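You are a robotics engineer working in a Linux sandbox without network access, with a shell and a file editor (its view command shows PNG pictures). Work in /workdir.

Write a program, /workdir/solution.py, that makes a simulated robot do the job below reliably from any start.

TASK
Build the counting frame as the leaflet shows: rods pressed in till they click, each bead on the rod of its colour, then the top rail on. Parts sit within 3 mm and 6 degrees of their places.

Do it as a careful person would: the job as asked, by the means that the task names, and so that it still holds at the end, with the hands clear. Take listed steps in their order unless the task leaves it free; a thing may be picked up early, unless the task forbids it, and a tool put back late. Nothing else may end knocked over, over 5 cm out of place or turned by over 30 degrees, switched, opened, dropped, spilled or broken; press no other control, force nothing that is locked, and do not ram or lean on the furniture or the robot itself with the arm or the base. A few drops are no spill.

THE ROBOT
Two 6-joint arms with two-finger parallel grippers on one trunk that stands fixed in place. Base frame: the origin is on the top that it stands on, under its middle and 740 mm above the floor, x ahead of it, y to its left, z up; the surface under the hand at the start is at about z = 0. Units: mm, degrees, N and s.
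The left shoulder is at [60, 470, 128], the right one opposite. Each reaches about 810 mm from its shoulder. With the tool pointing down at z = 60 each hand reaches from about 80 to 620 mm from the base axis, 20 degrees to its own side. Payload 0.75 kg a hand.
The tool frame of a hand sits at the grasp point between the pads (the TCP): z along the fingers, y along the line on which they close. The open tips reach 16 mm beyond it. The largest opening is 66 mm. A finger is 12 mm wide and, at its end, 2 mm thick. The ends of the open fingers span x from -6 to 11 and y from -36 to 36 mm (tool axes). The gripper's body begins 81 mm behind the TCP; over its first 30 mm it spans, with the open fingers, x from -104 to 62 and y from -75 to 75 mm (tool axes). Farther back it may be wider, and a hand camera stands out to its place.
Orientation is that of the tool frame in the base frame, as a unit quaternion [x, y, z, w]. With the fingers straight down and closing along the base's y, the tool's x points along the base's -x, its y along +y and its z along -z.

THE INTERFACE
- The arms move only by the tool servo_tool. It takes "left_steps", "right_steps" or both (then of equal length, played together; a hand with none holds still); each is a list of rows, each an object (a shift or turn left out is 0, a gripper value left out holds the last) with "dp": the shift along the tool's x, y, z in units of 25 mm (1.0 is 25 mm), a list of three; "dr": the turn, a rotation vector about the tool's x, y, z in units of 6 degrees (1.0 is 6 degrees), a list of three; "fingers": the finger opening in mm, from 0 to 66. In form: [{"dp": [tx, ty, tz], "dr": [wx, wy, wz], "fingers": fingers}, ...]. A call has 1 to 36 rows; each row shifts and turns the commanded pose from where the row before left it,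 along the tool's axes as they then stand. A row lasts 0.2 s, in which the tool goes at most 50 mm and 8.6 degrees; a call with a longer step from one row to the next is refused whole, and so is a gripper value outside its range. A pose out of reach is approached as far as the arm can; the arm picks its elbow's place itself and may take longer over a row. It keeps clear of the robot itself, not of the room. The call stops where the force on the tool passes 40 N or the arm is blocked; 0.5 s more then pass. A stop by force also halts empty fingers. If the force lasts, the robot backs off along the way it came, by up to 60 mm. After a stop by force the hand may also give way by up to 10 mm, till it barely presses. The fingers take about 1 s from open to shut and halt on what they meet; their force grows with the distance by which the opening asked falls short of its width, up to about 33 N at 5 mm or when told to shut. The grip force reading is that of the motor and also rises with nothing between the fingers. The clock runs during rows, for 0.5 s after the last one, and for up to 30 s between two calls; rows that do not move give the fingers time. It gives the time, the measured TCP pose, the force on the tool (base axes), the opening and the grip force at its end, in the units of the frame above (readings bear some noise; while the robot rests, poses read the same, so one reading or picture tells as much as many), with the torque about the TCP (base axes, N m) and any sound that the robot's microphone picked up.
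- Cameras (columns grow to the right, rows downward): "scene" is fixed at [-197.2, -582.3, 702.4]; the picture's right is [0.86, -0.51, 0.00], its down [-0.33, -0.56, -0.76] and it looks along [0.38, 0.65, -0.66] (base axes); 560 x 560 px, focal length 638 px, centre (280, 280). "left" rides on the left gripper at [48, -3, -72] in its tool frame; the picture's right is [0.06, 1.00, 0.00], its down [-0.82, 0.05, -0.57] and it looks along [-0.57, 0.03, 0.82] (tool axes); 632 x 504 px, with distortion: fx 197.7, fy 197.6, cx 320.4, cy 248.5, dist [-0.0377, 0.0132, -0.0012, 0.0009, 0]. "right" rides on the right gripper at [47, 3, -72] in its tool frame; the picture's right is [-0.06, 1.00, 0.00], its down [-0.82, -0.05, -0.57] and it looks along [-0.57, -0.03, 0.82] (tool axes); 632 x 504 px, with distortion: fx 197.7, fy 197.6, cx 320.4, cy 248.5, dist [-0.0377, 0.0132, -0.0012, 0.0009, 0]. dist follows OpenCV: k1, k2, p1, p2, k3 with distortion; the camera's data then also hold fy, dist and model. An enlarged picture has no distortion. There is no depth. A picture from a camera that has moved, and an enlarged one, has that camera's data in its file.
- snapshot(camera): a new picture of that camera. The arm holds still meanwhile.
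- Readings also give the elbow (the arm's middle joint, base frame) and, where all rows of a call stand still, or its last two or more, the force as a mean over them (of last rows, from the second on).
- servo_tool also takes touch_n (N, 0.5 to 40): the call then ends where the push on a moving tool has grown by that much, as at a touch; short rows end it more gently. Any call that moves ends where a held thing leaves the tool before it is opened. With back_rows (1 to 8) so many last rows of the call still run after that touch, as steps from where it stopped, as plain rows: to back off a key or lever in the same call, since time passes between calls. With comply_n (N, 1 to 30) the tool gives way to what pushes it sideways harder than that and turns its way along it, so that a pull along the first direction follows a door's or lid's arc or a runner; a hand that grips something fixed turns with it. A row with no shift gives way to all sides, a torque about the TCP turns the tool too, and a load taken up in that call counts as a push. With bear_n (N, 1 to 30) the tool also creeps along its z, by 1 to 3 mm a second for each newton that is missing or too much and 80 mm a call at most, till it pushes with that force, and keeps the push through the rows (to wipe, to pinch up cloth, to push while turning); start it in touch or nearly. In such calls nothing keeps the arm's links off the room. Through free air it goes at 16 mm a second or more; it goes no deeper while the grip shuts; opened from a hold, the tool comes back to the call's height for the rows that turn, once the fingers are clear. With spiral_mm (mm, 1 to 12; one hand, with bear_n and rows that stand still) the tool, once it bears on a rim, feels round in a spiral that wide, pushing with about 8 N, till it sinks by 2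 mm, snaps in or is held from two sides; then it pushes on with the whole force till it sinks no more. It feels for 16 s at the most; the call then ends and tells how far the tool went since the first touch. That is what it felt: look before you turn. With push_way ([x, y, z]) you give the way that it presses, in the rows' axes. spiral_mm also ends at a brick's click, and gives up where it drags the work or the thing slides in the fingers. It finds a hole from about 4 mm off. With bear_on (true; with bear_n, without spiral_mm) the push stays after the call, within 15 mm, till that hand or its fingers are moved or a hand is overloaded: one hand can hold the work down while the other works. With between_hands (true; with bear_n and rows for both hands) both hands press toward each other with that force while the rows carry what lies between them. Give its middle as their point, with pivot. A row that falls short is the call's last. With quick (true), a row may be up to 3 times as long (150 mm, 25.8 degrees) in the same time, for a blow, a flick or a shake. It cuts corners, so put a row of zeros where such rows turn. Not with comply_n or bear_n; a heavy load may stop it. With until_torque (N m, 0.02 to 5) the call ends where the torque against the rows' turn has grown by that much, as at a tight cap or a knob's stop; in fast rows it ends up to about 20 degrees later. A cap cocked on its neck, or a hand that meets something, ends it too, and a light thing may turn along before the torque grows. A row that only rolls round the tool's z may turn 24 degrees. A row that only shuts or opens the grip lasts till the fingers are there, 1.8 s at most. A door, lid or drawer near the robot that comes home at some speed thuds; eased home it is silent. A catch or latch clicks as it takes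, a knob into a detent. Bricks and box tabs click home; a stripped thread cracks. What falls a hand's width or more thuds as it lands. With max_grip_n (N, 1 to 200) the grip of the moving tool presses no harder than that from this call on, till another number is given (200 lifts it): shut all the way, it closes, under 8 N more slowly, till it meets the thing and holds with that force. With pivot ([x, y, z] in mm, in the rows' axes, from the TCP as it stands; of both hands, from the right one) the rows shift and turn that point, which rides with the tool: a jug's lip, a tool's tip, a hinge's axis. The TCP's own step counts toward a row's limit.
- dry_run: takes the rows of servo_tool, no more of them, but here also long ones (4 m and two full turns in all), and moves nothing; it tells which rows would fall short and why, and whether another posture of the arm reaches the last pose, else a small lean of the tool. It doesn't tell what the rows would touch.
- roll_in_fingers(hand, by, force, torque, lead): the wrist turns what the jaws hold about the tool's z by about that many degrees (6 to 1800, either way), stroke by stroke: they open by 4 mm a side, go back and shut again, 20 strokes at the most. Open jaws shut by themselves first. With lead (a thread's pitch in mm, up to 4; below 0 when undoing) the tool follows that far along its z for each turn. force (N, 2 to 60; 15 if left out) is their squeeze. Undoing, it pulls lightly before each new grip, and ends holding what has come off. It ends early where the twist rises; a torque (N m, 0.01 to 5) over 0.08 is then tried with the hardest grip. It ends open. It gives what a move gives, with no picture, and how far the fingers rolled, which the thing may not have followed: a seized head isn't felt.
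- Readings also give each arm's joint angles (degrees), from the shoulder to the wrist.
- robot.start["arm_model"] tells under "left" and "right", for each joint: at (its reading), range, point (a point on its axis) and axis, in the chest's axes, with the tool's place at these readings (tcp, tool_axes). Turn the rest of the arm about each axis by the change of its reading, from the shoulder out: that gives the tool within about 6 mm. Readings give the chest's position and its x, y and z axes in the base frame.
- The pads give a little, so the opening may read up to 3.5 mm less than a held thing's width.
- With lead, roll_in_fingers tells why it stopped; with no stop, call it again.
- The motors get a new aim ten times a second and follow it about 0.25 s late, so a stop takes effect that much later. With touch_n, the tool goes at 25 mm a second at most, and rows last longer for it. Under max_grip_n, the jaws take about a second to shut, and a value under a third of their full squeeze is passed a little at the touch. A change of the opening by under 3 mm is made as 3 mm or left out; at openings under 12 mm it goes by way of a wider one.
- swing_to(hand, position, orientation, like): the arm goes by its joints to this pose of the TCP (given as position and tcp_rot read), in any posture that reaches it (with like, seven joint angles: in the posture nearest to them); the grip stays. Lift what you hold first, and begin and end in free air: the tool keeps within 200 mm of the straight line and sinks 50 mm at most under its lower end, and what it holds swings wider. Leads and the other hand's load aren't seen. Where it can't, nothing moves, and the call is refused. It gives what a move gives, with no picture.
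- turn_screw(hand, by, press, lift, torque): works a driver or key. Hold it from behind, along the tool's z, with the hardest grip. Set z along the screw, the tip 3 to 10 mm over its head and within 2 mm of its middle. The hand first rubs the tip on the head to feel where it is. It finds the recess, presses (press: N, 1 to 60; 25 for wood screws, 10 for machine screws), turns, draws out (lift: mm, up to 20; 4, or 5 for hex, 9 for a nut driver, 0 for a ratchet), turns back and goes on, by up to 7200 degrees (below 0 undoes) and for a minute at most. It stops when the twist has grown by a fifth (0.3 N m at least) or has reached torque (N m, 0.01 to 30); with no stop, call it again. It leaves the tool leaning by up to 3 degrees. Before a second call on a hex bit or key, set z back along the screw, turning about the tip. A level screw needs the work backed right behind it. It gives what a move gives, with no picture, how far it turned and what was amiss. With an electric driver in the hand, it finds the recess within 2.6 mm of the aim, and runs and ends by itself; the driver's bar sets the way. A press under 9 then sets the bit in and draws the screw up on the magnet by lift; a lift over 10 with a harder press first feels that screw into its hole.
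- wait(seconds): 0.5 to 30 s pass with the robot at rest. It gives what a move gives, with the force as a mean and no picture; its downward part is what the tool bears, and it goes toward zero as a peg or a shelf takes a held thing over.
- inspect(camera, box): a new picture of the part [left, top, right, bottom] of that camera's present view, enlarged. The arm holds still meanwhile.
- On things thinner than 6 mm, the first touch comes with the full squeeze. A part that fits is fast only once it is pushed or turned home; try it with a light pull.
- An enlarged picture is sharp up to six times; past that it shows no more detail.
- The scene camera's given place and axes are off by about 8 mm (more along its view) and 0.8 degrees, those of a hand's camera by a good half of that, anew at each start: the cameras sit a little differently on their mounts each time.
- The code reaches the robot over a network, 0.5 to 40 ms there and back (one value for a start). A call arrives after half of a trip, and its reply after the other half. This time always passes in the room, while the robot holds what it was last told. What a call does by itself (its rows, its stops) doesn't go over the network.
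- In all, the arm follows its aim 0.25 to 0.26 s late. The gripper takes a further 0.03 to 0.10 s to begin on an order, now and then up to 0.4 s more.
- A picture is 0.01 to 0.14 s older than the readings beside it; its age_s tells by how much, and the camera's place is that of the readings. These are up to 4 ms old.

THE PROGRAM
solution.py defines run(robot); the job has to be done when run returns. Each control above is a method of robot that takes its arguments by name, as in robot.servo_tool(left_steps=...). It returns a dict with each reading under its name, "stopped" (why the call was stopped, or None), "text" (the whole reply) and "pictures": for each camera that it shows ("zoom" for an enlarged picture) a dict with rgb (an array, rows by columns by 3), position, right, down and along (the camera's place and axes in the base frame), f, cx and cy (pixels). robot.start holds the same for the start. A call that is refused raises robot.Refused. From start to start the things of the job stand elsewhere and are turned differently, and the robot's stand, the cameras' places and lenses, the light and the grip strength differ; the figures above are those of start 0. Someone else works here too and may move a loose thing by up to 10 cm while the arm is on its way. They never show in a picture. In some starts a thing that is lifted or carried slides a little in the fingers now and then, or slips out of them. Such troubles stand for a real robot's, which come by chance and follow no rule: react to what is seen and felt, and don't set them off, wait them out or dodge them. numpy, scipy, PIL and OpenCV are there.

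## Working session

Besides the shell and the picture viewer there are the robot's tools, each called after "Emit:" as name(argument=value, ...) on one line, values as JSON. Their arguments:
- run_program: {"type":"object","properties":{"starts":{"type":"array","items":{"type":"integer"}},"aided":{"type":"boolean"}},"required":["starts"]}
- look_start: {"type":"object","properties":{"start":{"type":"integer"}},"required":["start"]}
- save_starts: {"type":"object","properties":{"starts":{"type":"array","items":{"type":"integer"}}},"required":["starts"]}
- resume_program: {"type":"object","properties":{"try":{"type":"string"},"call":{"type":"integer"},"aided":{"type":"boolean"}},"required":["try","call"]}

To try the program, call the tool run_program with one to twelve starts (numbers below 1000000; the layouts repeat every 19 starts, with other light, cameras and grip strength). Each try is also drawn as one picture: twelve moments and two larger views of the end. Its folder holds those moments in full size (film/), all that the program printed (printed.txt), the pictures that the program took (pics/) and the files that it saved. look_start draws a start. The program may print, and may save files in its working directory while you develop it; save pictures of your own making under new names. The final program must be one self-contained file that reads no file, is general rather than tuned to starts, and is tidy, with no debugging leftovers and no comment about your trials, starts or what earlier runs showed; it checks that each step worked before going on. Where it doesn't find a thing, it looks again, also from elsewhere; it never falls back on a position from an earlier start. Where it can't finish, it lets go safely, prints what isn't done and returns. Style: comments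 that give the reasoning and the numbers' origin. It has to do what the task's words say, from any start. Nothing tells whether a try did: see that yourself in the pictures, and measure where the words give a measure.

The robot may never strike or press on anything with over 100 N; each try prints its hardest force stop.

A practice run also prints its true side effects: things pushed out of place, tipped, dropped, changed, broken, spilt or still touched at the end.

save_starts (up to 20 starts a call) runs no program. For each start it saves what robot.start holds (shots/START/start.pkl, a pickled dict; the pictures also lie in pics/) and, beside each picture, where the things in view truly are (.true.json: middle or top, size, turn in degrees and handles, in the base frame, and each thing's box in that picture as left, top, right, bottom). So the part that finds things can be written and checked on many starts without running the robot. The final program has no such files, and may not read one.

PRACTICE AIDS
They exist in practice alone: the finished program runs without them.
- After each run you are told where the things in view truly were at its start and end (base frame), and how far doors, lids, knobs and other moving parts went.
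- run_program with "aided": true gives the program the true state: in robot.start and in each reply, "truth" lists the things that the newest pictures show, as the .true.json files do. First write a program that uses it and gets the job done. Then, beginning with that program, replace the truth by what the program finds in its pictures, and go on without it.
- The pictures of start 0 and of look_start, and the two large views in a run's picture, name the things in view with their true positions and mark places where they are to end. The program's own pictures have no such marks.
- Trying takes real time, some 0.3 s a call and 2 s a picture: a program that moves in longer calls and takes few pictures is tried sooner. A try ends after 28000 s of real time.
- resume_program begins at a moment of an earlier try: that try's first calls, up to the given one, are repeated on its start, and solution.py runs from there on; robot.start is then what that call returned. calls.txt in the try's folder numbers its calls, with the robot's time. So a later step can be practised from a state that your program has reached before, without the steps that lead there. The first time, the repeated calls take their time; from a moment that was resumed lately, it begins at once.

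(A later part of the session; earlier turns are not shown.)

```bash
cd /workdir && cat mk.sh && wc -l src/*.py dev/*.py && cat src/10_geom.py src/20_arm.py
```

```text
#!/bin/bash
cd /workdir; cat src/*.py dev/log.py > solution.py; python -m py_compile solution.py && python -m pyflakes solution.py 2>/dev/null | head
    94 src/10_geom.py
   260 src/20_arm.py
   220 src/30_vision.py
   166 src/40_parts.py
    78 src/45_find.py
    59 src/50_room.py
   215 src/60_hand.py
    84 src/70_calibrate.py
   116 src/75_plan.py
   342 src/80_job.py
    34 dev/a1.py
    23 dev/a2.py
    23 dev/a3.py
    17 dev/a4.py
    25 dev/a5.py
    48 dev/aid.py
    18 dev/c1.py
    21 dev/drop_exp.py
    51 dev/e1.py
    28 dev/e10.py
    33 dev/e11.py
     8 dev/e12.py
    21 dev/e13.py
    15 dev/e14.py
    34 dev/e2.py
    34 dev/e3.py
    31 dev/e4.py
    30 dev/e5.py
    21 dev/e6.py
    16 dev/e7.py
    39 dev/e8.py
    36 dev/e9.py
     6 dev/ed.py
    31 dev/kin.py
    31 dev/lib.py
    35 dev/lib0.py
    64 dev/log.py
     7 dev/m1.py
    12 dev/mm.py
    17 dev/mp.py
    22 dev/st.py
    16 dev/t1.py
    10 dev/t10.py
    36 dev/t11.py
    37 dev/t11b.py
    13 dev/t12.py
    11 dev/t13.py
    10 dev/t14.py
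    19 dev/t15.py
     5 dev/t16.py
     9 dev/t17.py
    15 dev/t18.py
    18 dev/t19.py
    43 dev/t2.py
    24 dev/t20.py
    13 dev/t21.py
     9 dev/t22.py
    15 dev/t3.py
    25 dev/t30.py
    17 dev/t31.py
    30 dev/t32.py
     9 dev/t33.py
    21 dev/t34.py
    13 dev/t35.py
    10 dev/t4.py
    29 dev/t5.py
     6 dev/t6.py
    19 dev/t7.py
    16 dev/t8.py
    24 dev/t9.py
    74 dev/vis0.py
  3061 total
from contextlib import contextmanager
from itertools import product

import cv2
import numpy as np
from scipy.ndimage import gaussian_filter1d
from scipy.optimize import least_squares
from scipy.spatial.transform import Rotation

# ------------------------------------------------------------------ geometry
# Lengths are in mm and angles in degrees; a pose is a 4 x 4 matrix.

UP = np.array([0.0, 0.0, 1.0])


def pose(rot=None, pos=(0, 0, 0)):
    rot = np.eye(3) if rot is None else np.asarray(rot)
    pos = np.asarray(pos, float)
    out = np.zeros(np.broadcast_shapes(rot.shape[:-2], pos.shape[:-1]) + (4, 4))
    out[..., :3, :3], out[..., :3, 3], out[..., 3, 3] = rot, pos, 1
    return out


def inv(m):
    return np.linalg.inv(m)


def apply(m, points):
    return np.asarray(points, float) @ m[:3, :3].T + m[:3, 3]


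def turn(vec):
    """Rotation matrix (or a stack of them) of a rotation vector."""
    return Rotation.from_rotvec(vec, degrees=True).as_matrix()


def turn_of(rot):
    return Rotation.from_matrix(rot).as_rotvec(degrees=True)


def nudge(x):
    """Pose of a small shift x[:3] and turn x[3:]."""
    return pose(turn(x[3:]), x[:3])


def flat(x, y, yaw, z=0.0):
    """Pose of a thing that stands level."""
    return pose(turn(UP * yaw), (x, y, z))


def shifted(m, by):
    return pose(pos=by) @ m


def yaw_of(m):
    return np.degrees(np.arctan2(m[1, 0], m[0, 0]))


def unit(v):
    return v / (np.linalg.norm(v, axis=-1, keepdims=True) + 1e-12)


def wrap(angle):
    return (angle + 180) % 360 - 180


def angle_about(axis, u, v):
    """Signed turn about axis that takes u to v."""
    along = (u @ axis) * (v @ axis)
    return np.degrees(np.arctan2(np.cross(u, v) @ axis, np.sum(u * v, -1) - along))


def angle_between(u, v):
    return np.degrees(np.arccos(np.clip(np.sum(unit(u) * unit(v), -1), -1, 1)))


def downward(heading, lean=0.0):
    """Tool axes with the fingers down and the camera looking toward heading;
    with lean, the fingers point that far toward heading as well."""
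    return turn(UP * heading) @ turn([0, -lean, 0]) @ np.diag([-1.0, 1.0, -1.0])


def between(a, b, step=25.0, swing=7.0):
    """Poses along the straight way from a (left out) to b."""
    vec = turn_of(a[:3, :3].T @ b[:3, :3])
    way = b[:3, 3] - a[:3, 3]
    count = int(max(np.linalg.norm(way) / step, np.linalg.norm(vec) / swing)) + 1
    share = np.arange(1, count + 1)[:, None] / count
    return pose(a[:3, :3] @ turn(share * vec), a[:3, 3] + share * way)


class Trouble(Exception):
    """A step did not work; the caller may look again and retry."""


# ------------------------------------------------------------------ the arms

JOINTS = [0, 1, 3, 4, 5, 6]   # the third of the seven readings has no range
FINE = [0, 1, 4]              # waist, shoulder and wrist make the fine moves; the elbow has too much play
STIFFNESS = np.array([800, 4600, 4000, 1500, 1500, 200])   # N mm per degree, measured by pressing


class Chain:
    """Kinematics of one arm, from robot.start["arm_model"]."""

    def __init__(self, start, side):
        model = start["arm_model"][side]
        chest = pose(Rotation.from_matrix(np.array(start["chest axes"]).T).as_matrix(),
                     start["chest position"])
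        self.at = np.array(model["at"])[JOINTS]
        self.limits = np.array(model["range"])[JOINTS]
        self.points = apply(chest, np.array(model["point"])[JOINTS])
        self.axes = unit(np.array(model["axis"])[JOINTS] @ chest[:3, :3].T)
        self.home = chest @ pose(Rotation.from_matrix(np.array(model["tool_axes"]).T).as_matrix(),
                                 model["tcp"])
        self.shoulder = self.points[1]

    def spin(self, joint, angle):
        return turn(np.multiply.outer(angle - self.at[joint], self.axes[joint]))

    def forward(self, q):
        m = np.eye(4)
        for j, point in enumerate(self.points):
            rot = self.spin(j, np.asarray(q)[..., j])
            m = m @ pose(rot, point - rot @ point)
        return m @ self.home

    def forearm(self, q):
        """Points from the elbow to the wrist, for a stack of joint angles."""
        shoulder, elbow, wrist = self.points[[1, 2, 4]]
        upper = self.spin(0, q[:, 0]) @ self.spin(1, q[:, 1])
        along = upper @ self.spin(2, q[:, 2]) @ (wrist - elbow)
        return (shoulder + upper @ (elbow - shoulder))[:, None] + np.linspace(0, 1, 9)[:, None] * along[:, None]

    def inverse(self, tool):
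        """Joint angles for a pose or a stack of poses, elbow up and wrist bent
        down as at the start. The three wrist axes meet in one point, so that
        point fixes the first three joints. Out of reach, the elbow comes out
        straight, which in_range refuses."""
        tools = tool.reshape(-1, 4, 4)
        shoulder, elbow, wrist = self.points[[1, 2, 4]]
        upper, fore = np.linalg.norm(elbow - shoulder), np.linalg.norm(wrist - elbow)
        goal = (tools @ np.append(apply(inv(self.home), wrist), 1))[:, :3] - shoulder

        def inner_angle(span):
            return np.degrees(np.arccos(np.clip(
                (upper ** 2 + fore ** 2 - span ** 2) / (2 * upper * fore), -1, 1)))

        q = np.tile(self.at, (len(tools), 1))
        q[:, 0] += angle_about(self.axes[0], wrist - shoulder, goal)
        q[:, 2] += inner_angle(np.linalg.norm(wrist - shoulder)) - inner_angle(np.linalg.norm(goal, axis=1))
        folded = elbow - shoulder + self.spin(2, q[:, 2]) @ (wrist - elbow)
        q[:, 1] += angle_about(self.axes[1], folded, np.einsum("nji,nj->ni", self.spin(0, q[:, 0]), goal))
        arm = self.spin(0, q[:, 0]) @ self.spin(1, q[:, 1]) @ self.spin(2, q[:, 2])
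        rest = arm.transpose(0, 2, 1) @ tools[:, :3, :3]
        home_x, _, home_z = self.home[:3, :3].T
        q[:, 3] += angle_about(self.axes[3], home_z, rest[:, :, 2])
        q[:, 4] += angle_between(wrist - elbow, rest[:, :, 2]) - angle_between(wrist - elbow, home_z)
        rest = (self.spin(3, q[:, 3]) @ self.spin(4, q[:, 4])).transpose(0, 2, 1) @ rest
        q[:, 5] += angle_about(self.axes[5], home_x, rest[:, :, 0])
        return wrap(q).reshape(tool.shape[:-2] + (6,))

    def in_range(self, q, spare=0):
        """The joints keep 3 degrees, their play, from their ends, and elbow and
        wrist stay bent, away from their singular postures. Plans keep some degrees spare."""
        inside = np.all((q > self.limits[:, 0] + 3 + spare) & (q < self.limits[:, 1] - 3 - spare), -1)
        return inside & (q[..., 2] > 18 + 1.5 * spare) & (q[..., 4] > 10 + 2 * spare)

    def jacobian(self, q, point=(0, 0, 0)):
        """Shift of a point of the tool and turn of the tool per degree of each joint."""
        now, moved = self.forward(q), self.forward(q + 0.01 * np.eye(6))
        shift = (moved @ np.append(point, 1))[:, :3] - apply(now, point)
        return np.hstack([shift, turn_of(moved[:, :3, :3] @ now[:3, :3].T)]).T / 0.01


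class Arm:
    """One arm: its readings, its true pose, and moves that allow for its play."""

    def __init__(self, robot, side):
        self.robot, self.side = robot, side
        self.sign = 1 if side == "left" else -1
        self.chain = Chain(robot.start, side)
        self.zero = np.zeros(6)       # true minus read joint angles, set by calibrate
        self.stand = np.eye(4)        # how far the arm's foot is from its drawn place, likewise
        self.clicked = False          # set by any click that is heard
        self.pressing = 0.0           # the force that the last lowering ended with
        self.read(robot.start)
        camera = robot.start["pictures"][side]
        axes = Rotation.from_matrix(np.array([camera[k] for k in ("right", "down", "along")]).T)
        self.mount = inv(self.chain.home) @ pose(axes.as_matrix(), camera["position"])
        self.command, self.in_step = self.q.copy(), False

    def read(self, reply):
        """Joint readings come in steps of 0.1 degrees, which is 0.9 mm at the
        hand; the TCP reading (0.1 mm) refines them."""
        self.reply = reply
        q = np.array(reply[self.side + "_joint angles"])[JOINTS]
        now = self.chain.forward(q)
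        rot = Rotation.from_quat(reply[self.side + "_tcp_rot"]).as_matrix()
        miss = np.r_[reply[self.side + "_position"] - now[:3, 3], turn_of(rot @ now[:3, :3].T)]
        weight = 1 / np.array([0.1, 0.1, 0.1, 0.05, 0.05, 0.05])
        system = np.vstack([self.chain.jacobian(q) * weight[:, None], np.eye(6) / 0.04])
        self.q = q + np.linalg.lstsq(system, np.r_[miss * weight, np.zeros(6)], rcond=None)[0]
        self.width = reply[self.side + "_width"]
        self.force = np.array(reply[self.side + "_contact_force"])
        self.clicked |= any(sound in line for line in reply.get("text", "").splitlines()
                            for sound in ("snap", "click") if line.startswith("heard"))

    def tool_at(self, q):
        return self.stand @ self.chain.forward(q + self.zero)

    @property
    def tool(self):
        return self.tool_at(self.q)

    def joints_for(self, tool):
        return self.chain.inverse(inv(self.stand) @ tool) - self.zero

    def reaches(self, tool):
        return self.chain.in_range(self.joints_for(tool), 4)

    def rows(self, commands, step=45, swing=8.4):
        """Joint commands as rows, one row each unless it would be too long."""
        last, rows = self.chain.forward(self.command), []
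        for goal in self.chain.forward(np.array(commands)):
            for nxt in between(last, goal, step, swing):
                change = inv(last) @ nxt
                rows.append({"dp": (change[:3, 3] / 25).tolist(),
                             "dr": (turn_of(change[:3, :3]) / 6).tolist()})
                last = nxt
        return rows

    def allows(self, path):
        """Whether the robot, which keeps clear of its own body, would go through these joint angles."""
        chosen = np.unique(np.linspace(0, len(path) - 1, 30).round().astype(int))
        rows = self.rows(path[chosen], step=1000, swing=180)
        return "short" not in self.robot.dry_run(**{self.side + "_steps": rows})["text"]

    def send(self, commands, fingers=None, rest=0, **options):
        """Play joint commands. Gives whether they were played to their end."""
        rows = self.rows(commands)
        if fingers is not None:
            rows[0]["fingers"] = float(fingers)
        rows += [{}] * rest
        for first in range(0, len(rows), 36):
            reply = self.robot.servo_tool(**{self.side + "_steps": rows[first:first + 36]}, **options)
            self.read(reply)
            if reply["stopped"] or "out of reach" in reply["text"]:
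                # The robot has put its command back to about where the tool is.
                self.command, self.in_step = self.q.copy(), False
                return False
        self.command = np.array(commands[-1])
        return True

    def lag(self, q):
        """How far friction keeps each joint behind its command while its angle
        falls (row 0) or grows (row 1). The shoulder also sags, the more the
        farther out the elbow and the hand are."""
        shoulder, elbow = self.chain.points[1:3]
        outward = self.chain.spin(0, q[0]) @ np.cross(self.chain.axes[1], UP)
        upper = self.chain.spin(0, q[0]) @ self.chain.spin(1, q[1]) @ (elbow - shoulder)
        load = (0.85 * upper + 1.3 * (self.chain.forward(q)[:3, 3] - shoulder)) @ outward / 100
        return np.array([[-0.15, -0.6 - 0.22 * load, -0.72, -0.17, -0.2, -0.15],
                         [0.15, 0.4 - 0.085 * load, -0.03, 0.1, 0.2, 0.15]])

    def get_in_step(self):
        """Rows are relative to a command that is never read out, and its tally
        here drifts; swing_to sets it outright. Midway in the play, nothing moves."""
        self.command = self.q + self.lag(self.q).mean(0)
        goal = self.chain.forward(self.command)
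        self.read(self.robot.swing_to(hand=self.side, position=goal[:3, 3].tolist(),
                                      orientation=Rotation.from_matrix(goal[:3, :3]).as_quat().tolist()))
        self.in_step = True

    def follow(self, path, **options):
        """Go through joint angles, each joint commanded ahead by its lag. A
        joint that is already in place keeps its command and so stays put."""
        reached, command, commands = self.q, self.command, []
        for q in path:
            moves = np.abs(q - reached) > 0.06
            command = np.where(moves, q + np.where(q > reached, *self.lag(q)[::-1]), command)
            reached = np.where(moves, q, reached)
            commands.append(command)
        return self.send(commands, **options)

    def trim(self, goal, point=(0, 0, 0), within=0.5, high=1.2):
        """Bring a point of the tool to where the goal pose puts it. A joint that
        slips comes to rest about a mm off at random, so waist (sideways), shoulder
        (height) and wrist (in and out) are each asked again only while they are off."""
        for n in range(16):
            miss = apply(goal, point) - apply(self.tool, point)
            levers = self.chain.jacobian(self.q + self.zero, point)[:3, FINE]
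            change = np.linalg.solve(levers, miss)
            # The shoulder's share is let be while the height is good, so the others make up for it.
            if abs(miss[2]) < high:
                change = np.insert(np.linalg.solve(levers[:2, [0, 2]], miss[:2]), 1, 0)
            off = np.abs(change) * np.linalg.norm(levers, axis=0) > within * (1 + n / 16)
            if not off.any():
                return True
            way = np.sign(change)
            asked = self.q[FINE] + change + np.where(way > 0, *self.lag(self.q)[::-1, FINE])
            # One that hasn't answered yet is asked a little harder.
            asked = way * np.maximum(way * asked, way * self.command[FINE] + 0.07)
            command = self.q + self.lag(self.q).mean(0)   # midway in their play, the others don't creep
            command[FINE] = np.where(off, asked, command[FINE])
            if not self.send([command]):
                break
        return False

    def lifted(self, goal, point, height):
        """The pose from which lower() arrives at the goal: a point of the tool
        straight above its place there, the elbow already as it will be."""
        q = self.joints_for(goal)
        for _ in range(3):
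            miss = apply(goal, point) + UP * height - apply(self.tool_at(q), point)
            q[FINE] += np.linalg.solve(self.chain.jacobian(q + self.zero, point)[:3, FINE], miss)
        return self.tool_at(q)

    def lower(self, goal, point, force, short=0.0):
        """Lower a point of the tool in short steps to where the goal pose puts it
        (or that far short of it), but end at a click or when it presses with this force.
        Gives the height that is lacking.

        The force reading carries too much friction to tell a light touch; how far
        the shoulder stays behind tells it better. The other joints are commanded
        ahead by what that force bends them, so that the push is straight."""
        target, asked, self.pressing = apply(goal, point) + UP * short, self.q[1], 0.0
        for _ in range(40):
            miss = target - apply(self.tool, point)
            if miss[2] > -0.7 or self.clicked or self.pressing > force:
                break
            levers = self.chain.jacobian(self.q + self.zero, point)[:3]
            bend = -levers[2] * np.degrees(1) / STIFFNESS   # degrees per N
            step = max(0.3, 3 * bend[1])
            miss[2] = max(miss[2], step * levers[2, 1])
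            change = np.zeros(6)
            change[FINE] = np.linalg.solve(levers[:, FINE], miss)
            lag = self.lag(self.q)
            off = np.abs(change) * np.linalg.norm(levers, axis=0) > 0.7
            command = self.q + np.where(off, change + np.where(change > 0, *lag[::-1]), lag.mean(0))
            command += max(0.0, self.pressing) * bend
            asked += step
            command[1] = asked + lag[1, 1]
            went = self.send([command])
            self.pressing = (asked - self.q[1]) / bend[1] if went else np.inf
        return (apply(self.tool, point) - target)[2]

    def relax(self):
        """Stop pressing, without moving."""
        self.send([self.q + self.lag(self.q).mean(0)])

    def grip(self, opening, rest=1, **options):
        return self.send([self.command], fingers=opening, rest=rest, **options)
```

```bash
cd /workdir && cat src/30_vision.py src/40_parts.py
```

```text
# -------------------------------------------------------------------- vision

# Hue (degrees), least and most saturation, least brightness of what is looked
# for, after the picture is balanced so that the mat has the colour MAT_RGB.
MAT_RGB = np.array([0.40, 0.50, 0.425])
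COLOURS = {"mat": (85, 175, 0.10, 0.55, 0.2), "wood": (16, 40, 0.36, 0.76, 0.16),
           "red": (-15, 14, 0.55, 1.0, 0.25), "blue": (200, 250, 0.50, 1.0, 0.22),
           "yellow": (41, 62, 0.62, 1.0, 0.30), "paper": (0, 360, 0.0, 0.20, 0.62),
           "grey": (0, 360, 0.0, 0.09, 0.3)}


def white_balance(rgb):
    """Channel gains that give the mat, the only green thing, its usual colour."""
    rgb = cv2.blur(rgb.astype(np.float32) / 255, (5, 5))
    hue, saturation, value = cv2.split(cv2.cvtColor(rgb, cv2.COLOR_RGB2HSV))
    green = (hue > 85) & (hue < 175) & (saturation > 0.1) & (value > 0.15)
    return MAT_RGB / np.median(rgb[green], 0)


class Picture:
    """A picture together with the true pose of the camera that took it."""

    def __init__(self, data, camera, gains):
        self.camera = camera
        self.focal = np.array([data["f"], data.get("fy", data["f"])])
        self.centre = np.array([data["cx"], data["cy"]]) - 0.5   # pixel middles are whole numbers here
        self.lens = np.array(data.get("dist", np.zeros(5)))
        self.rgb = (data["rgb"] * gains / 255).astype(np.float32)
        self.size = np.array(self.rgb.shape[1::-1])
        self.clear = np.ones(self.rgb.shape[:2], np.uint8)   # 0 where a held part blocks the view
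        self.light = self.rgb ** 2.2   # blur shifts an edge unless it is sought in linear light
        self.hsv = cv2.cvtColor(cv2.GaussianBlur(self.rgb, (0, 0), 0.8), cv2.COLOR_RGB2HSV)

    def through_lens(self, x, y):
        k1, k2, p1, p2, k3 = self.lens
        r2 = x * x + y * y
        gain = 1 + r2 * (k1 + r2 * (k2 + r2 * k3))
        return np.stack([x * gain + 2 * p1 * x * y + p2 * (r2 + 2 * x * x),
                         y * gain + p1 * (r2 + 2 * y * y) + 2 * p2 * x * y], -1) * self.focal + self.centre

    def pixel(self, points):
        """Where points lie in the picture; what is behind the camera lands outside it."""
        p = apply(inv(self.camera), points)
        depth = np.maximum(p[..., 2], 0.4 * np.hypot(p[..., 0], p[..., 1]) + 1e-6)
        return self.through_lens(p[..., 0] / depth, p[..., 1] / depth)

    def on_level(self, pixels, z):
        """Where the lines of sight of pixels meet the height z."""
        ray = (pixels - self.centre) / self.focal
        for _ in range(8):
            ray += (pixels - self.through_lens(ray[..., 0], ray[..., 1])) / self.focal
        ray = np.insert(ray, 2, 1, -1) @ self.camera[:3, :3].T
        return self.camera[:3, 3] + ray * (z - self.camera[2, 3]) / np.minimum(ray[..., 2:], -1e-3)

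    def blot_out(self, points):
        cv2.fillConvexPoly(self.clear, cv2.convexHull(self.pixel(points).astype(np.int32)), 0)

    def shows(self, pixels):
        return np.all((pixels > 4) & (pixels < self.size - 5), -1) & (sample(self.clear, pixels[None])[0] > 0)

    def mask(self, colour):
        low, high, weak, strong, dark = COLOURS[colour]
        hue, saturation, value = cv2.split(self.hsv)
        return (((hue - low) % 360 <= high - low) & (saturation >= weak) & (saturation <= strong)
                & (value > dark) & (self.clear > 0))

    def share(self, colour, points):
        """Share of the points that show this colour."""
        if len(points) == 0:
            return 0.0
        return float(np.mean(sample(self.mask(colour).astype(np.float32), self.pixel(points)[None])))

    def edges(self, points, tangents, reach):
        """Seek the edge across each outline point, within reach (mm). Gives its
        pixel, the direction of the search and whether there is an edge."""
        middle = self.pixel(points)
        along = unit(self.pixel(points + 0.2 * tangents) - middle)
        across = along @ np.array([[0.0, 1.0], [-1.0, 0.0]])
        span = max(1.5, reach * self.scale(points))
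        steps = np.arange(-span - 3, span + 3.01, 0.25)
        line = middle[:, None] + steps[:, None] * across[:, None]
        profile = sum(sample(self.light, line + k * along[:, None]) for k in (-1.5, 0, 1.5)) / 3
        slope = np.linalg.norm(gaussian_filter1d(profile, 3.5, axis=1, order=1), axis=2)
        peaks = (slope >= np.roll(slope, 1, 1)) & (slope > np.roll(slope, -1, 1)) & (np.abs(steps) <= span)
        # The root keeps a strong edge nearby from outweighing a fair one in the right place.
        best = np.argmax(peaks * np.sqrt(slope) * np.exp(-0.7 * (steps / span) ** 2), 1)
        rows = np.arange(len(best))
        before, peak, after = (slope[rows, best + k] for k in (-1, 0, 1))
        offset = steps[best] + 0.125 * np.clip((before - after) / (before - 2 * peak + after - 1e-12), -1, 1)
        grain = 0.0002 + 0.007 * profile[rows, best].mean(1) ** 0.55   # twice the slope that grain makes
        found = peaks[rows, best] & (peak > grain) & self.shows(middle)
        return middle + offset[:, None] * across, across, found

    def scale(self, points):
        """Pixels per mm at these points."""
        return self.focal[0] / max(20.0, np.median(apply(inv(self.camera), points)[:, 2]))


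def sample(image, pixels):
    return cv2.remap(image, pixels.astype(np.float32), None, cv2.INTER_LINEAR, borderMode=cv2.BORDER_CONSTANT)


def ring(centre, radius, count=16):
    """Points and tangents of a level circle."""
    angle = np.arange(count) * 2 * np.pi / count
    out = np.stack([np.cos(angle), np.sin(angle), 0 * angle], 1)
    return np.asarray(centre, float) + radius * out, np.cross(UP, out)


def stroke(a, b, spacing=4.0):
    """Points and tangents of a straight edge."""
    a, b = np.asarray(a, float), np.asarray(b, float)
    count = max(2, int(np.linalg.norm(b - a) / spacing))
    return a + (np.arange(count)[:, None] + 0.5) / count * (b - a), np.tile(unit(b - a), (count, 1))


def silhouette(profile, eye, spacing):
    """Points and tangents of the outline of a convex turned body, seen from eye.
    profile lists its radii and heights."""
    cloud = np.vstack([ring((0, 0, z), radius, 72)[0] for radius, z in profile])
    sight = unit(cloud.mean(0) - eye)
    plane = np.linalg.svd(sight[None])[2][1:]
    rays = cloud - eye
    hull = cloud[cv2.convexHull((rays @ plane.T / (rays @ sight)[:, None] * 1000).astype(np.float32),
                                returnPoints=False)[:, 0]]
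    hull = np.vstack([hull, hull[:1]])
    # Spread the points evenly as the eye sees them.
    way = np.r_[0, np.cumsum(np.linalg.norm(np.diff(hull @ plane.T, axis=0), axis=1))]
    steps = np.arange(spacing / 2, way[-1] - 0.3, spacing)
    before, points, after = (np.stack([np.interp(steps + k, way, hull[:, i]) for i in range(3)], 1)
                             for k in (-0.3, 0, 0.3))
    return points, unit(after - before)


def joined(parts):
    return tuple(np.vstack(column) for column in zip(*parts))


class Fit:
    """Pose of a thing, found by laying its outline on the edges in a picture.

    outline(eye) gives points and tangents in the thing's own frame. slack says
    how far it may be shifted and turned (about pivot) from the guess; reach,
    how far the first edges are sought from the guess shifted by first."""

    def __init__(self, picture, outline, guess, slack, reach=4.0, pivot=(0, 0, 0), first=(0, 0, 0)):
        x, slack, pivot = np.r_[first, np.zeros(3)], np.asarray(slack, float), pose(pos=pivot)

        def moved(x):
            return guess @ pivot @ nudge(x) @ inv(pivot)

        self.pose, self.support, self.doubt, self.stray = moved(x), 0.0, slack, 0.0
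        for span in (reach, reach, reach / 2, reach / 4, 0.6):
            points, tangents = outline(apply(inv(self.pose), picture.camera[:3, 3]))
            placed = apply(self.pose, points)
            seen, across, found = picture.edges(placed, tangents @ self.pose[:3, :3].T, span)
            if found.sum() < 8:
                return
            noise = max(0.4, span * picture.scale(placed) / 4)
            # Neighbouring points err alike, so that all of them count as about 25.
            weight = np.sqrt(min(1.0, 25 / found.sum()))

            def misses(x):
                off = picture.pixel(apply(moved(x), points[found])) - seen[found]
                return np.sum(off * across[found], 1) / noise

            def cost(x):
                miss = misses(x)
                return np.r_[weight * np.sign(miss) * np.sqrt(np.log1p(miss ** 2)), x / slack]

            result = least_squares(cost, x, x_scale=slack, max_nfev=15)
            x = result.x
            self.pose = moved(x)
        self.hits = np.zeros(len(points), bool)
        self.hits[found] = np.abs(misses(x)) < 2
        self.support, self.stray = self.hits.mean(), np.linalg.norm(x / slack)
        self.doubt = np.sqrt(np.diag(np.linalg.inv(result.jac.T @ result.jac)))


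GRID = 2.0   # mm per cell of the maps below


def ground_map(pictures, colour, heights, middle, span):
    """Map of the table around middle: 1 where a thing of that colour stands,
    -1 on the mat, 0 where that isn't seen. A place belongs to a block only if
    the block shows at both its foot's and its top's height, which takes the
    side faces out."""
    steps = np.arange(-span, span + 1, GRID)
    places = np.stack(np.meshgrid(middle[0] + steps, middle[1] + steps), -1)
    votes = []
    for picture in pictures:
        signs = picture.mask(colour).astype(np.float32) - picture.mask("mat")
        votes.append(np.min([sample(signs, picture.pixel(np.insert(places, 2, z, -1))) for z in heights], 0))
    return (np.sum(votes, 0) / np.maximum(1, np.sum(np.abs(votes), 0))).astype(np.float32), places


def best_rectangle(ground, places, length, width, yaws=range(0, 180, 3), open_side=False):
    """Score (1 at best) and pose of the rectangle that is fullest inside and
    has the most mat around it. With open_side, what lies on its +y side doesn't count."""

    def mean_over(part):
        """Cells that aren't seen, as in deep shade, are left out as long as they are few."""
        total, seen = (cv2.filter2D(values, -1, (part / part.sum()).astype(np.float32),
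                                    borderType=cv2.BORDER_CONSTANT) for values in (ground, np.abs(ground)))
        return total / np.maximum(seen, 0.6)

    half = np.hypot(length, width) / 2 // GRID + 8
    cells = np.insert(np.stack(np.meshgrid(*[np.arange(-half, half + 1) * GRID] * 2), -1), 2, 0, -1)
    best = (-1.0, None)
    for yaw in yaws:
        own = cells @ turn(UP * yaw)
        outside = np.maximum(np.abs(own[..., 0]) - length / 2, np.abs(own[..., 1]) - width / 2)
        rim = (outside > 0) & (outside < 12) & ~(open_side & (own[..., 1] > 0))
        full, around = mean_over(outside <= 0), mean_over(rim)
        score = 0.5 * np.minimum(full, -around) + 0.25 * (full - around)
        cell = np.unravel_index(score.argmax(), score.shape)
        if score[cell] > best[0]:
            best = (float(score[cell]), flat(*places[cell], yaw))
    return best

# ----------------------------------------------------------------- the parts
# Sizes are measured on the parts. A thing's own frame has its origin in the
# middle of its underside, z up and x along its length.

PITCH = 62.0                                 # between the holes of base and rail
ROD_COLOURS = ("red", "blue", "yellow")      # the dots along the base's x
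BEADS = {"red": 3, "blue": 2, "yellow": 4}   # in the leaflet's order
PAD = 11.0                                   # the pads pinch about 5 mm behind the fingertips (z = 16)
LEVEL = (20, 20, 1.5, 0.4, 0.4, 8)           # slack of a thing that lies flat; z and tilt allow for the arm


class Shape:
    """What is the same for all parts of a kind. The fingers close along its y."""
    spins = np.arange(0, 360, 15)   # turns about z that leave it the same
    is_round = True
    clear = 40.0                    # this far above their grip, the fingers are free of it
    offsets = (0,)                  # how far from its middle it can be held for mere carrying

    def grasp(self, lean, offset=0):
        """The tool's pose in the part's frame."""
        axes = downward(0, lean)
        return pose(axes, (offset, 0, self.grip_height) - PAD * axes[:, 2])

    def grasps(self, for_fitting):
        """Grasps with what speaks against them, the plainest first. A part that
        is only to be laid elsewhere can be held in more ways."""
        leans, offsets = (self.leans, (0,)) if for_fitting else (range(-50, 51, 10), self.offsets)
        return sorted(((0.4 * abs(lean) + 0.1 * abs(offset), self.grasp(lean, offset))
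                       for lean in leans for offset in offsets), key=lambda entry: entry[0])

    def ways(self, place):
        """All poses in which it stands just as it does in this one."""
        return place @ pose(turn(np.outer(self.spins, UP)))

    @property
    def thickness(self):
        return self.size[1]

    @property
    def corners(self):
        return np.array([(x, y, z) for z in (1, 0) for x, y in ((-1, -1), (1, -1), (1, 1), (-1, 1))]
                        ) * self.size * [0.5, 0.5, 1]

    @property
    def cloud(self):
        """Points all over its box."""
        lines = [np.linspace(low, high, 2 + int((high - low) / 12))
                 for low, high in zip(self.corners.min(0), self.corners.max(0))]
        return np.stack(np.meshgrid(*lines), -1).reshape(-1, 3)


class Board(Shape):
    """A wooden block with three holes in a row."""
    spins, is_round = np.array([0, 180]), False
    leans = (0, 10, -10, 20, -20, 30, -30, 40, -40)
    grip_height, opening, offsets = 7.0, 44.0, (0, 35, -35, 65, -65)

    def __init__(self, name, size, pitch, dots=False):
        self.name, self.size = name, np.array(size, float)
        self.holes = np.array([[k * pitch, 0, size[2]] for k in (-1, 0, 1)])
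        self.dots = self.holes - [0, 28, 0] if dots else []
        self.face = self.cloud[self.cloud[:, 2] == size[2]]

    def outline(self, eye):
        top = self.corners[:4]
        return joined([stroke(a, b) for a, b in zip(top, np.roll(top, -1, 0))]
                      + [ring(dot, 6) for dot in self.dots])

    def held_outline(self, eye):
        """The ends are at the picture's rim or in the fingers' shade, so the holes count too."""
        return joined([self.outline(eye)] + [ring(hole - UP, 4, 14) for hole in self.holes])

    def seek(self, pictures, middle, span):
        ground = ground_map(pictures, "wood", (1, self.size[2] - 1), middle, span)
        return best_rectangle(*ground, *self.size[:2])

    def shows(self, picture, place, colour, inset=3):
        """Share of its top, as far as that is in the picture, that has this colour."""
        face = apply(place, self.face * (1 - 2 * inset / self.size * [1, 1, 0]))
        face = face[picture.shows(picture.pixel(face))]
        return picture.share(colour, face) if len(face) > 12 else 0.0

    def fit(self, picture, guess, slack=LEVEL, reach=6.0):
        """None if it isn't there. Its long edges would also fit if it had been
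        slid along them, so its ends count too, and no mat may show on it. The
        fingers and a held rail can hide two thirds of its outline."""
        fit = Fit(picture, self.outline, guess, slack, reach)
        crosswise = np.abs(self.outline(None)[1][:, 1]) > 0.7
        there = (fit.support > 0.2 and fit.hits[crosswise].sum() >= 5
                 and self.shows(picture, fit.pose, "mat") < 0.05 and self.shows(picture, fit.pose, "wood") > 0.2)
        return fit if there else None


class Rod(Shape):
    name, size = "rod", np.array([10.0, 10.0, 124.0])
    shoulder = 108.0      # above it is the pin, 7 mm thick, that takes the rail
    sunk = 20.0           # how deep it sits in the base (21 in the block)
    grip_height = 82.0    # the fingertips stay well above the base, the palm above the pin
    opening, clear = 30.0, 68.0
    leans = (0, 10, 20, 30, 40, 50, -10, -20, -30, -40, -50)

    def outline(self, eye, hidden=(0, 0)):
        """hidden is a stretch of its length that can't be seen."""
        body = silhouette([(3.8, 0), (5, 2), (5, 107)], eye, 1.5)
        pin = silhouette([(3.5, 108), (3.5, 121.5), (2.3, 124)], eye, 1.0)
        points, tangents = joined([body, pin])
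        z = points[:, 2]
        shown = ((z < 105) | (z > 112)) & ~((z >= hidden[0]) & (z < hidden[1]))
        return points[shown], tangents[shown]

    def held_outline(self, eye):
        return self.outline(eye, hidden=(self.grip_height - 10, 105))

    def fit(self, picture, guess, slack=(4, 4, 1, 2.5, 2.5, 0.01), reach=6.0):
        """Of a rod that stands in a hole."""
        fit = Fit(picture, lambda eye: self.outline(eye, hidden=(-1, 24)), guess, slack, reach, UP * self.sunk)
        return fit if fit.support > 0.5 else None


class PinHeldRod(Rod):
    """A rod that is taken by its pin, the fingertips just above its shoulder."""
    thickness, grip_height, clear = 7.0, Rod.shoulder + 6.5, 36.0


class Bead(Shape):
    name, size = "bead", np.array([34.0, 34.0, 15.0])
    grip_height, opening = 7.5, 46.0
    leans = (0, 10, 20, 30)
    profile = [(10.8 + 6.2 * np.cos(angle), 7.5 + side * (1.3 + 6.2 * np.sin(angle)))
               for angle in np.linspace(0, np.pi / 2, 7) for side in (-1, 1)]

    def outline(self, eye):
        return joined([silhouette(self.profile, eye, 2.0), ring((0, 0, 13.6), 5.6, 20)])

    held_outline = outline

    def fit(self, picture, guess, slack=(6, 6, 2, 2, 2, 0.01), reach=4.0):
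        fit = Fit(picture, self.outline, guess, slack, reach, UP * 7.5)
        return fit if fit.support > 0.5 else None

    def shows(self, picture, place, colour):
        return picture.share(colour, apply(place, ring((0, 0, 14), 11)[0]))

    def tops_stack(self, picture, seat):
        """The beads on a rod look much alike, so the outline has to fit better here than one bead lower."""
        here, below = (Fit(picture, self.outline, shifted(seat, -UP * drop), (0.8, 0.8, 0.8, 1, 1, 0.01), 1.5).support
                       for drop in (0, self.size[2]))
        return here > max(0.45, below + 0.05)


BASE = Board("base", (210, 76, 28), PITCH, dots=True)
BLOCK = Board("rod block", (160, 55, 28), 50)
RAIL = Board("top rail", (170, 26, 14), PITCH)
ROD, PIN, BEAD = Rod(), PinHeldRod(), Bead()


class Part:
    """One thing. place is its pose in the room; held, its pose in the tool."""

    def __init__(self, shape, place, colour=None):
        self.shape, self.place, self.colour, self.held = shape, place, colour, None
        self.fast = False   # whether it has clicked home

    def __str__(self):
        return f"{self.colour} bead" if self.colour else self.shape.name
```

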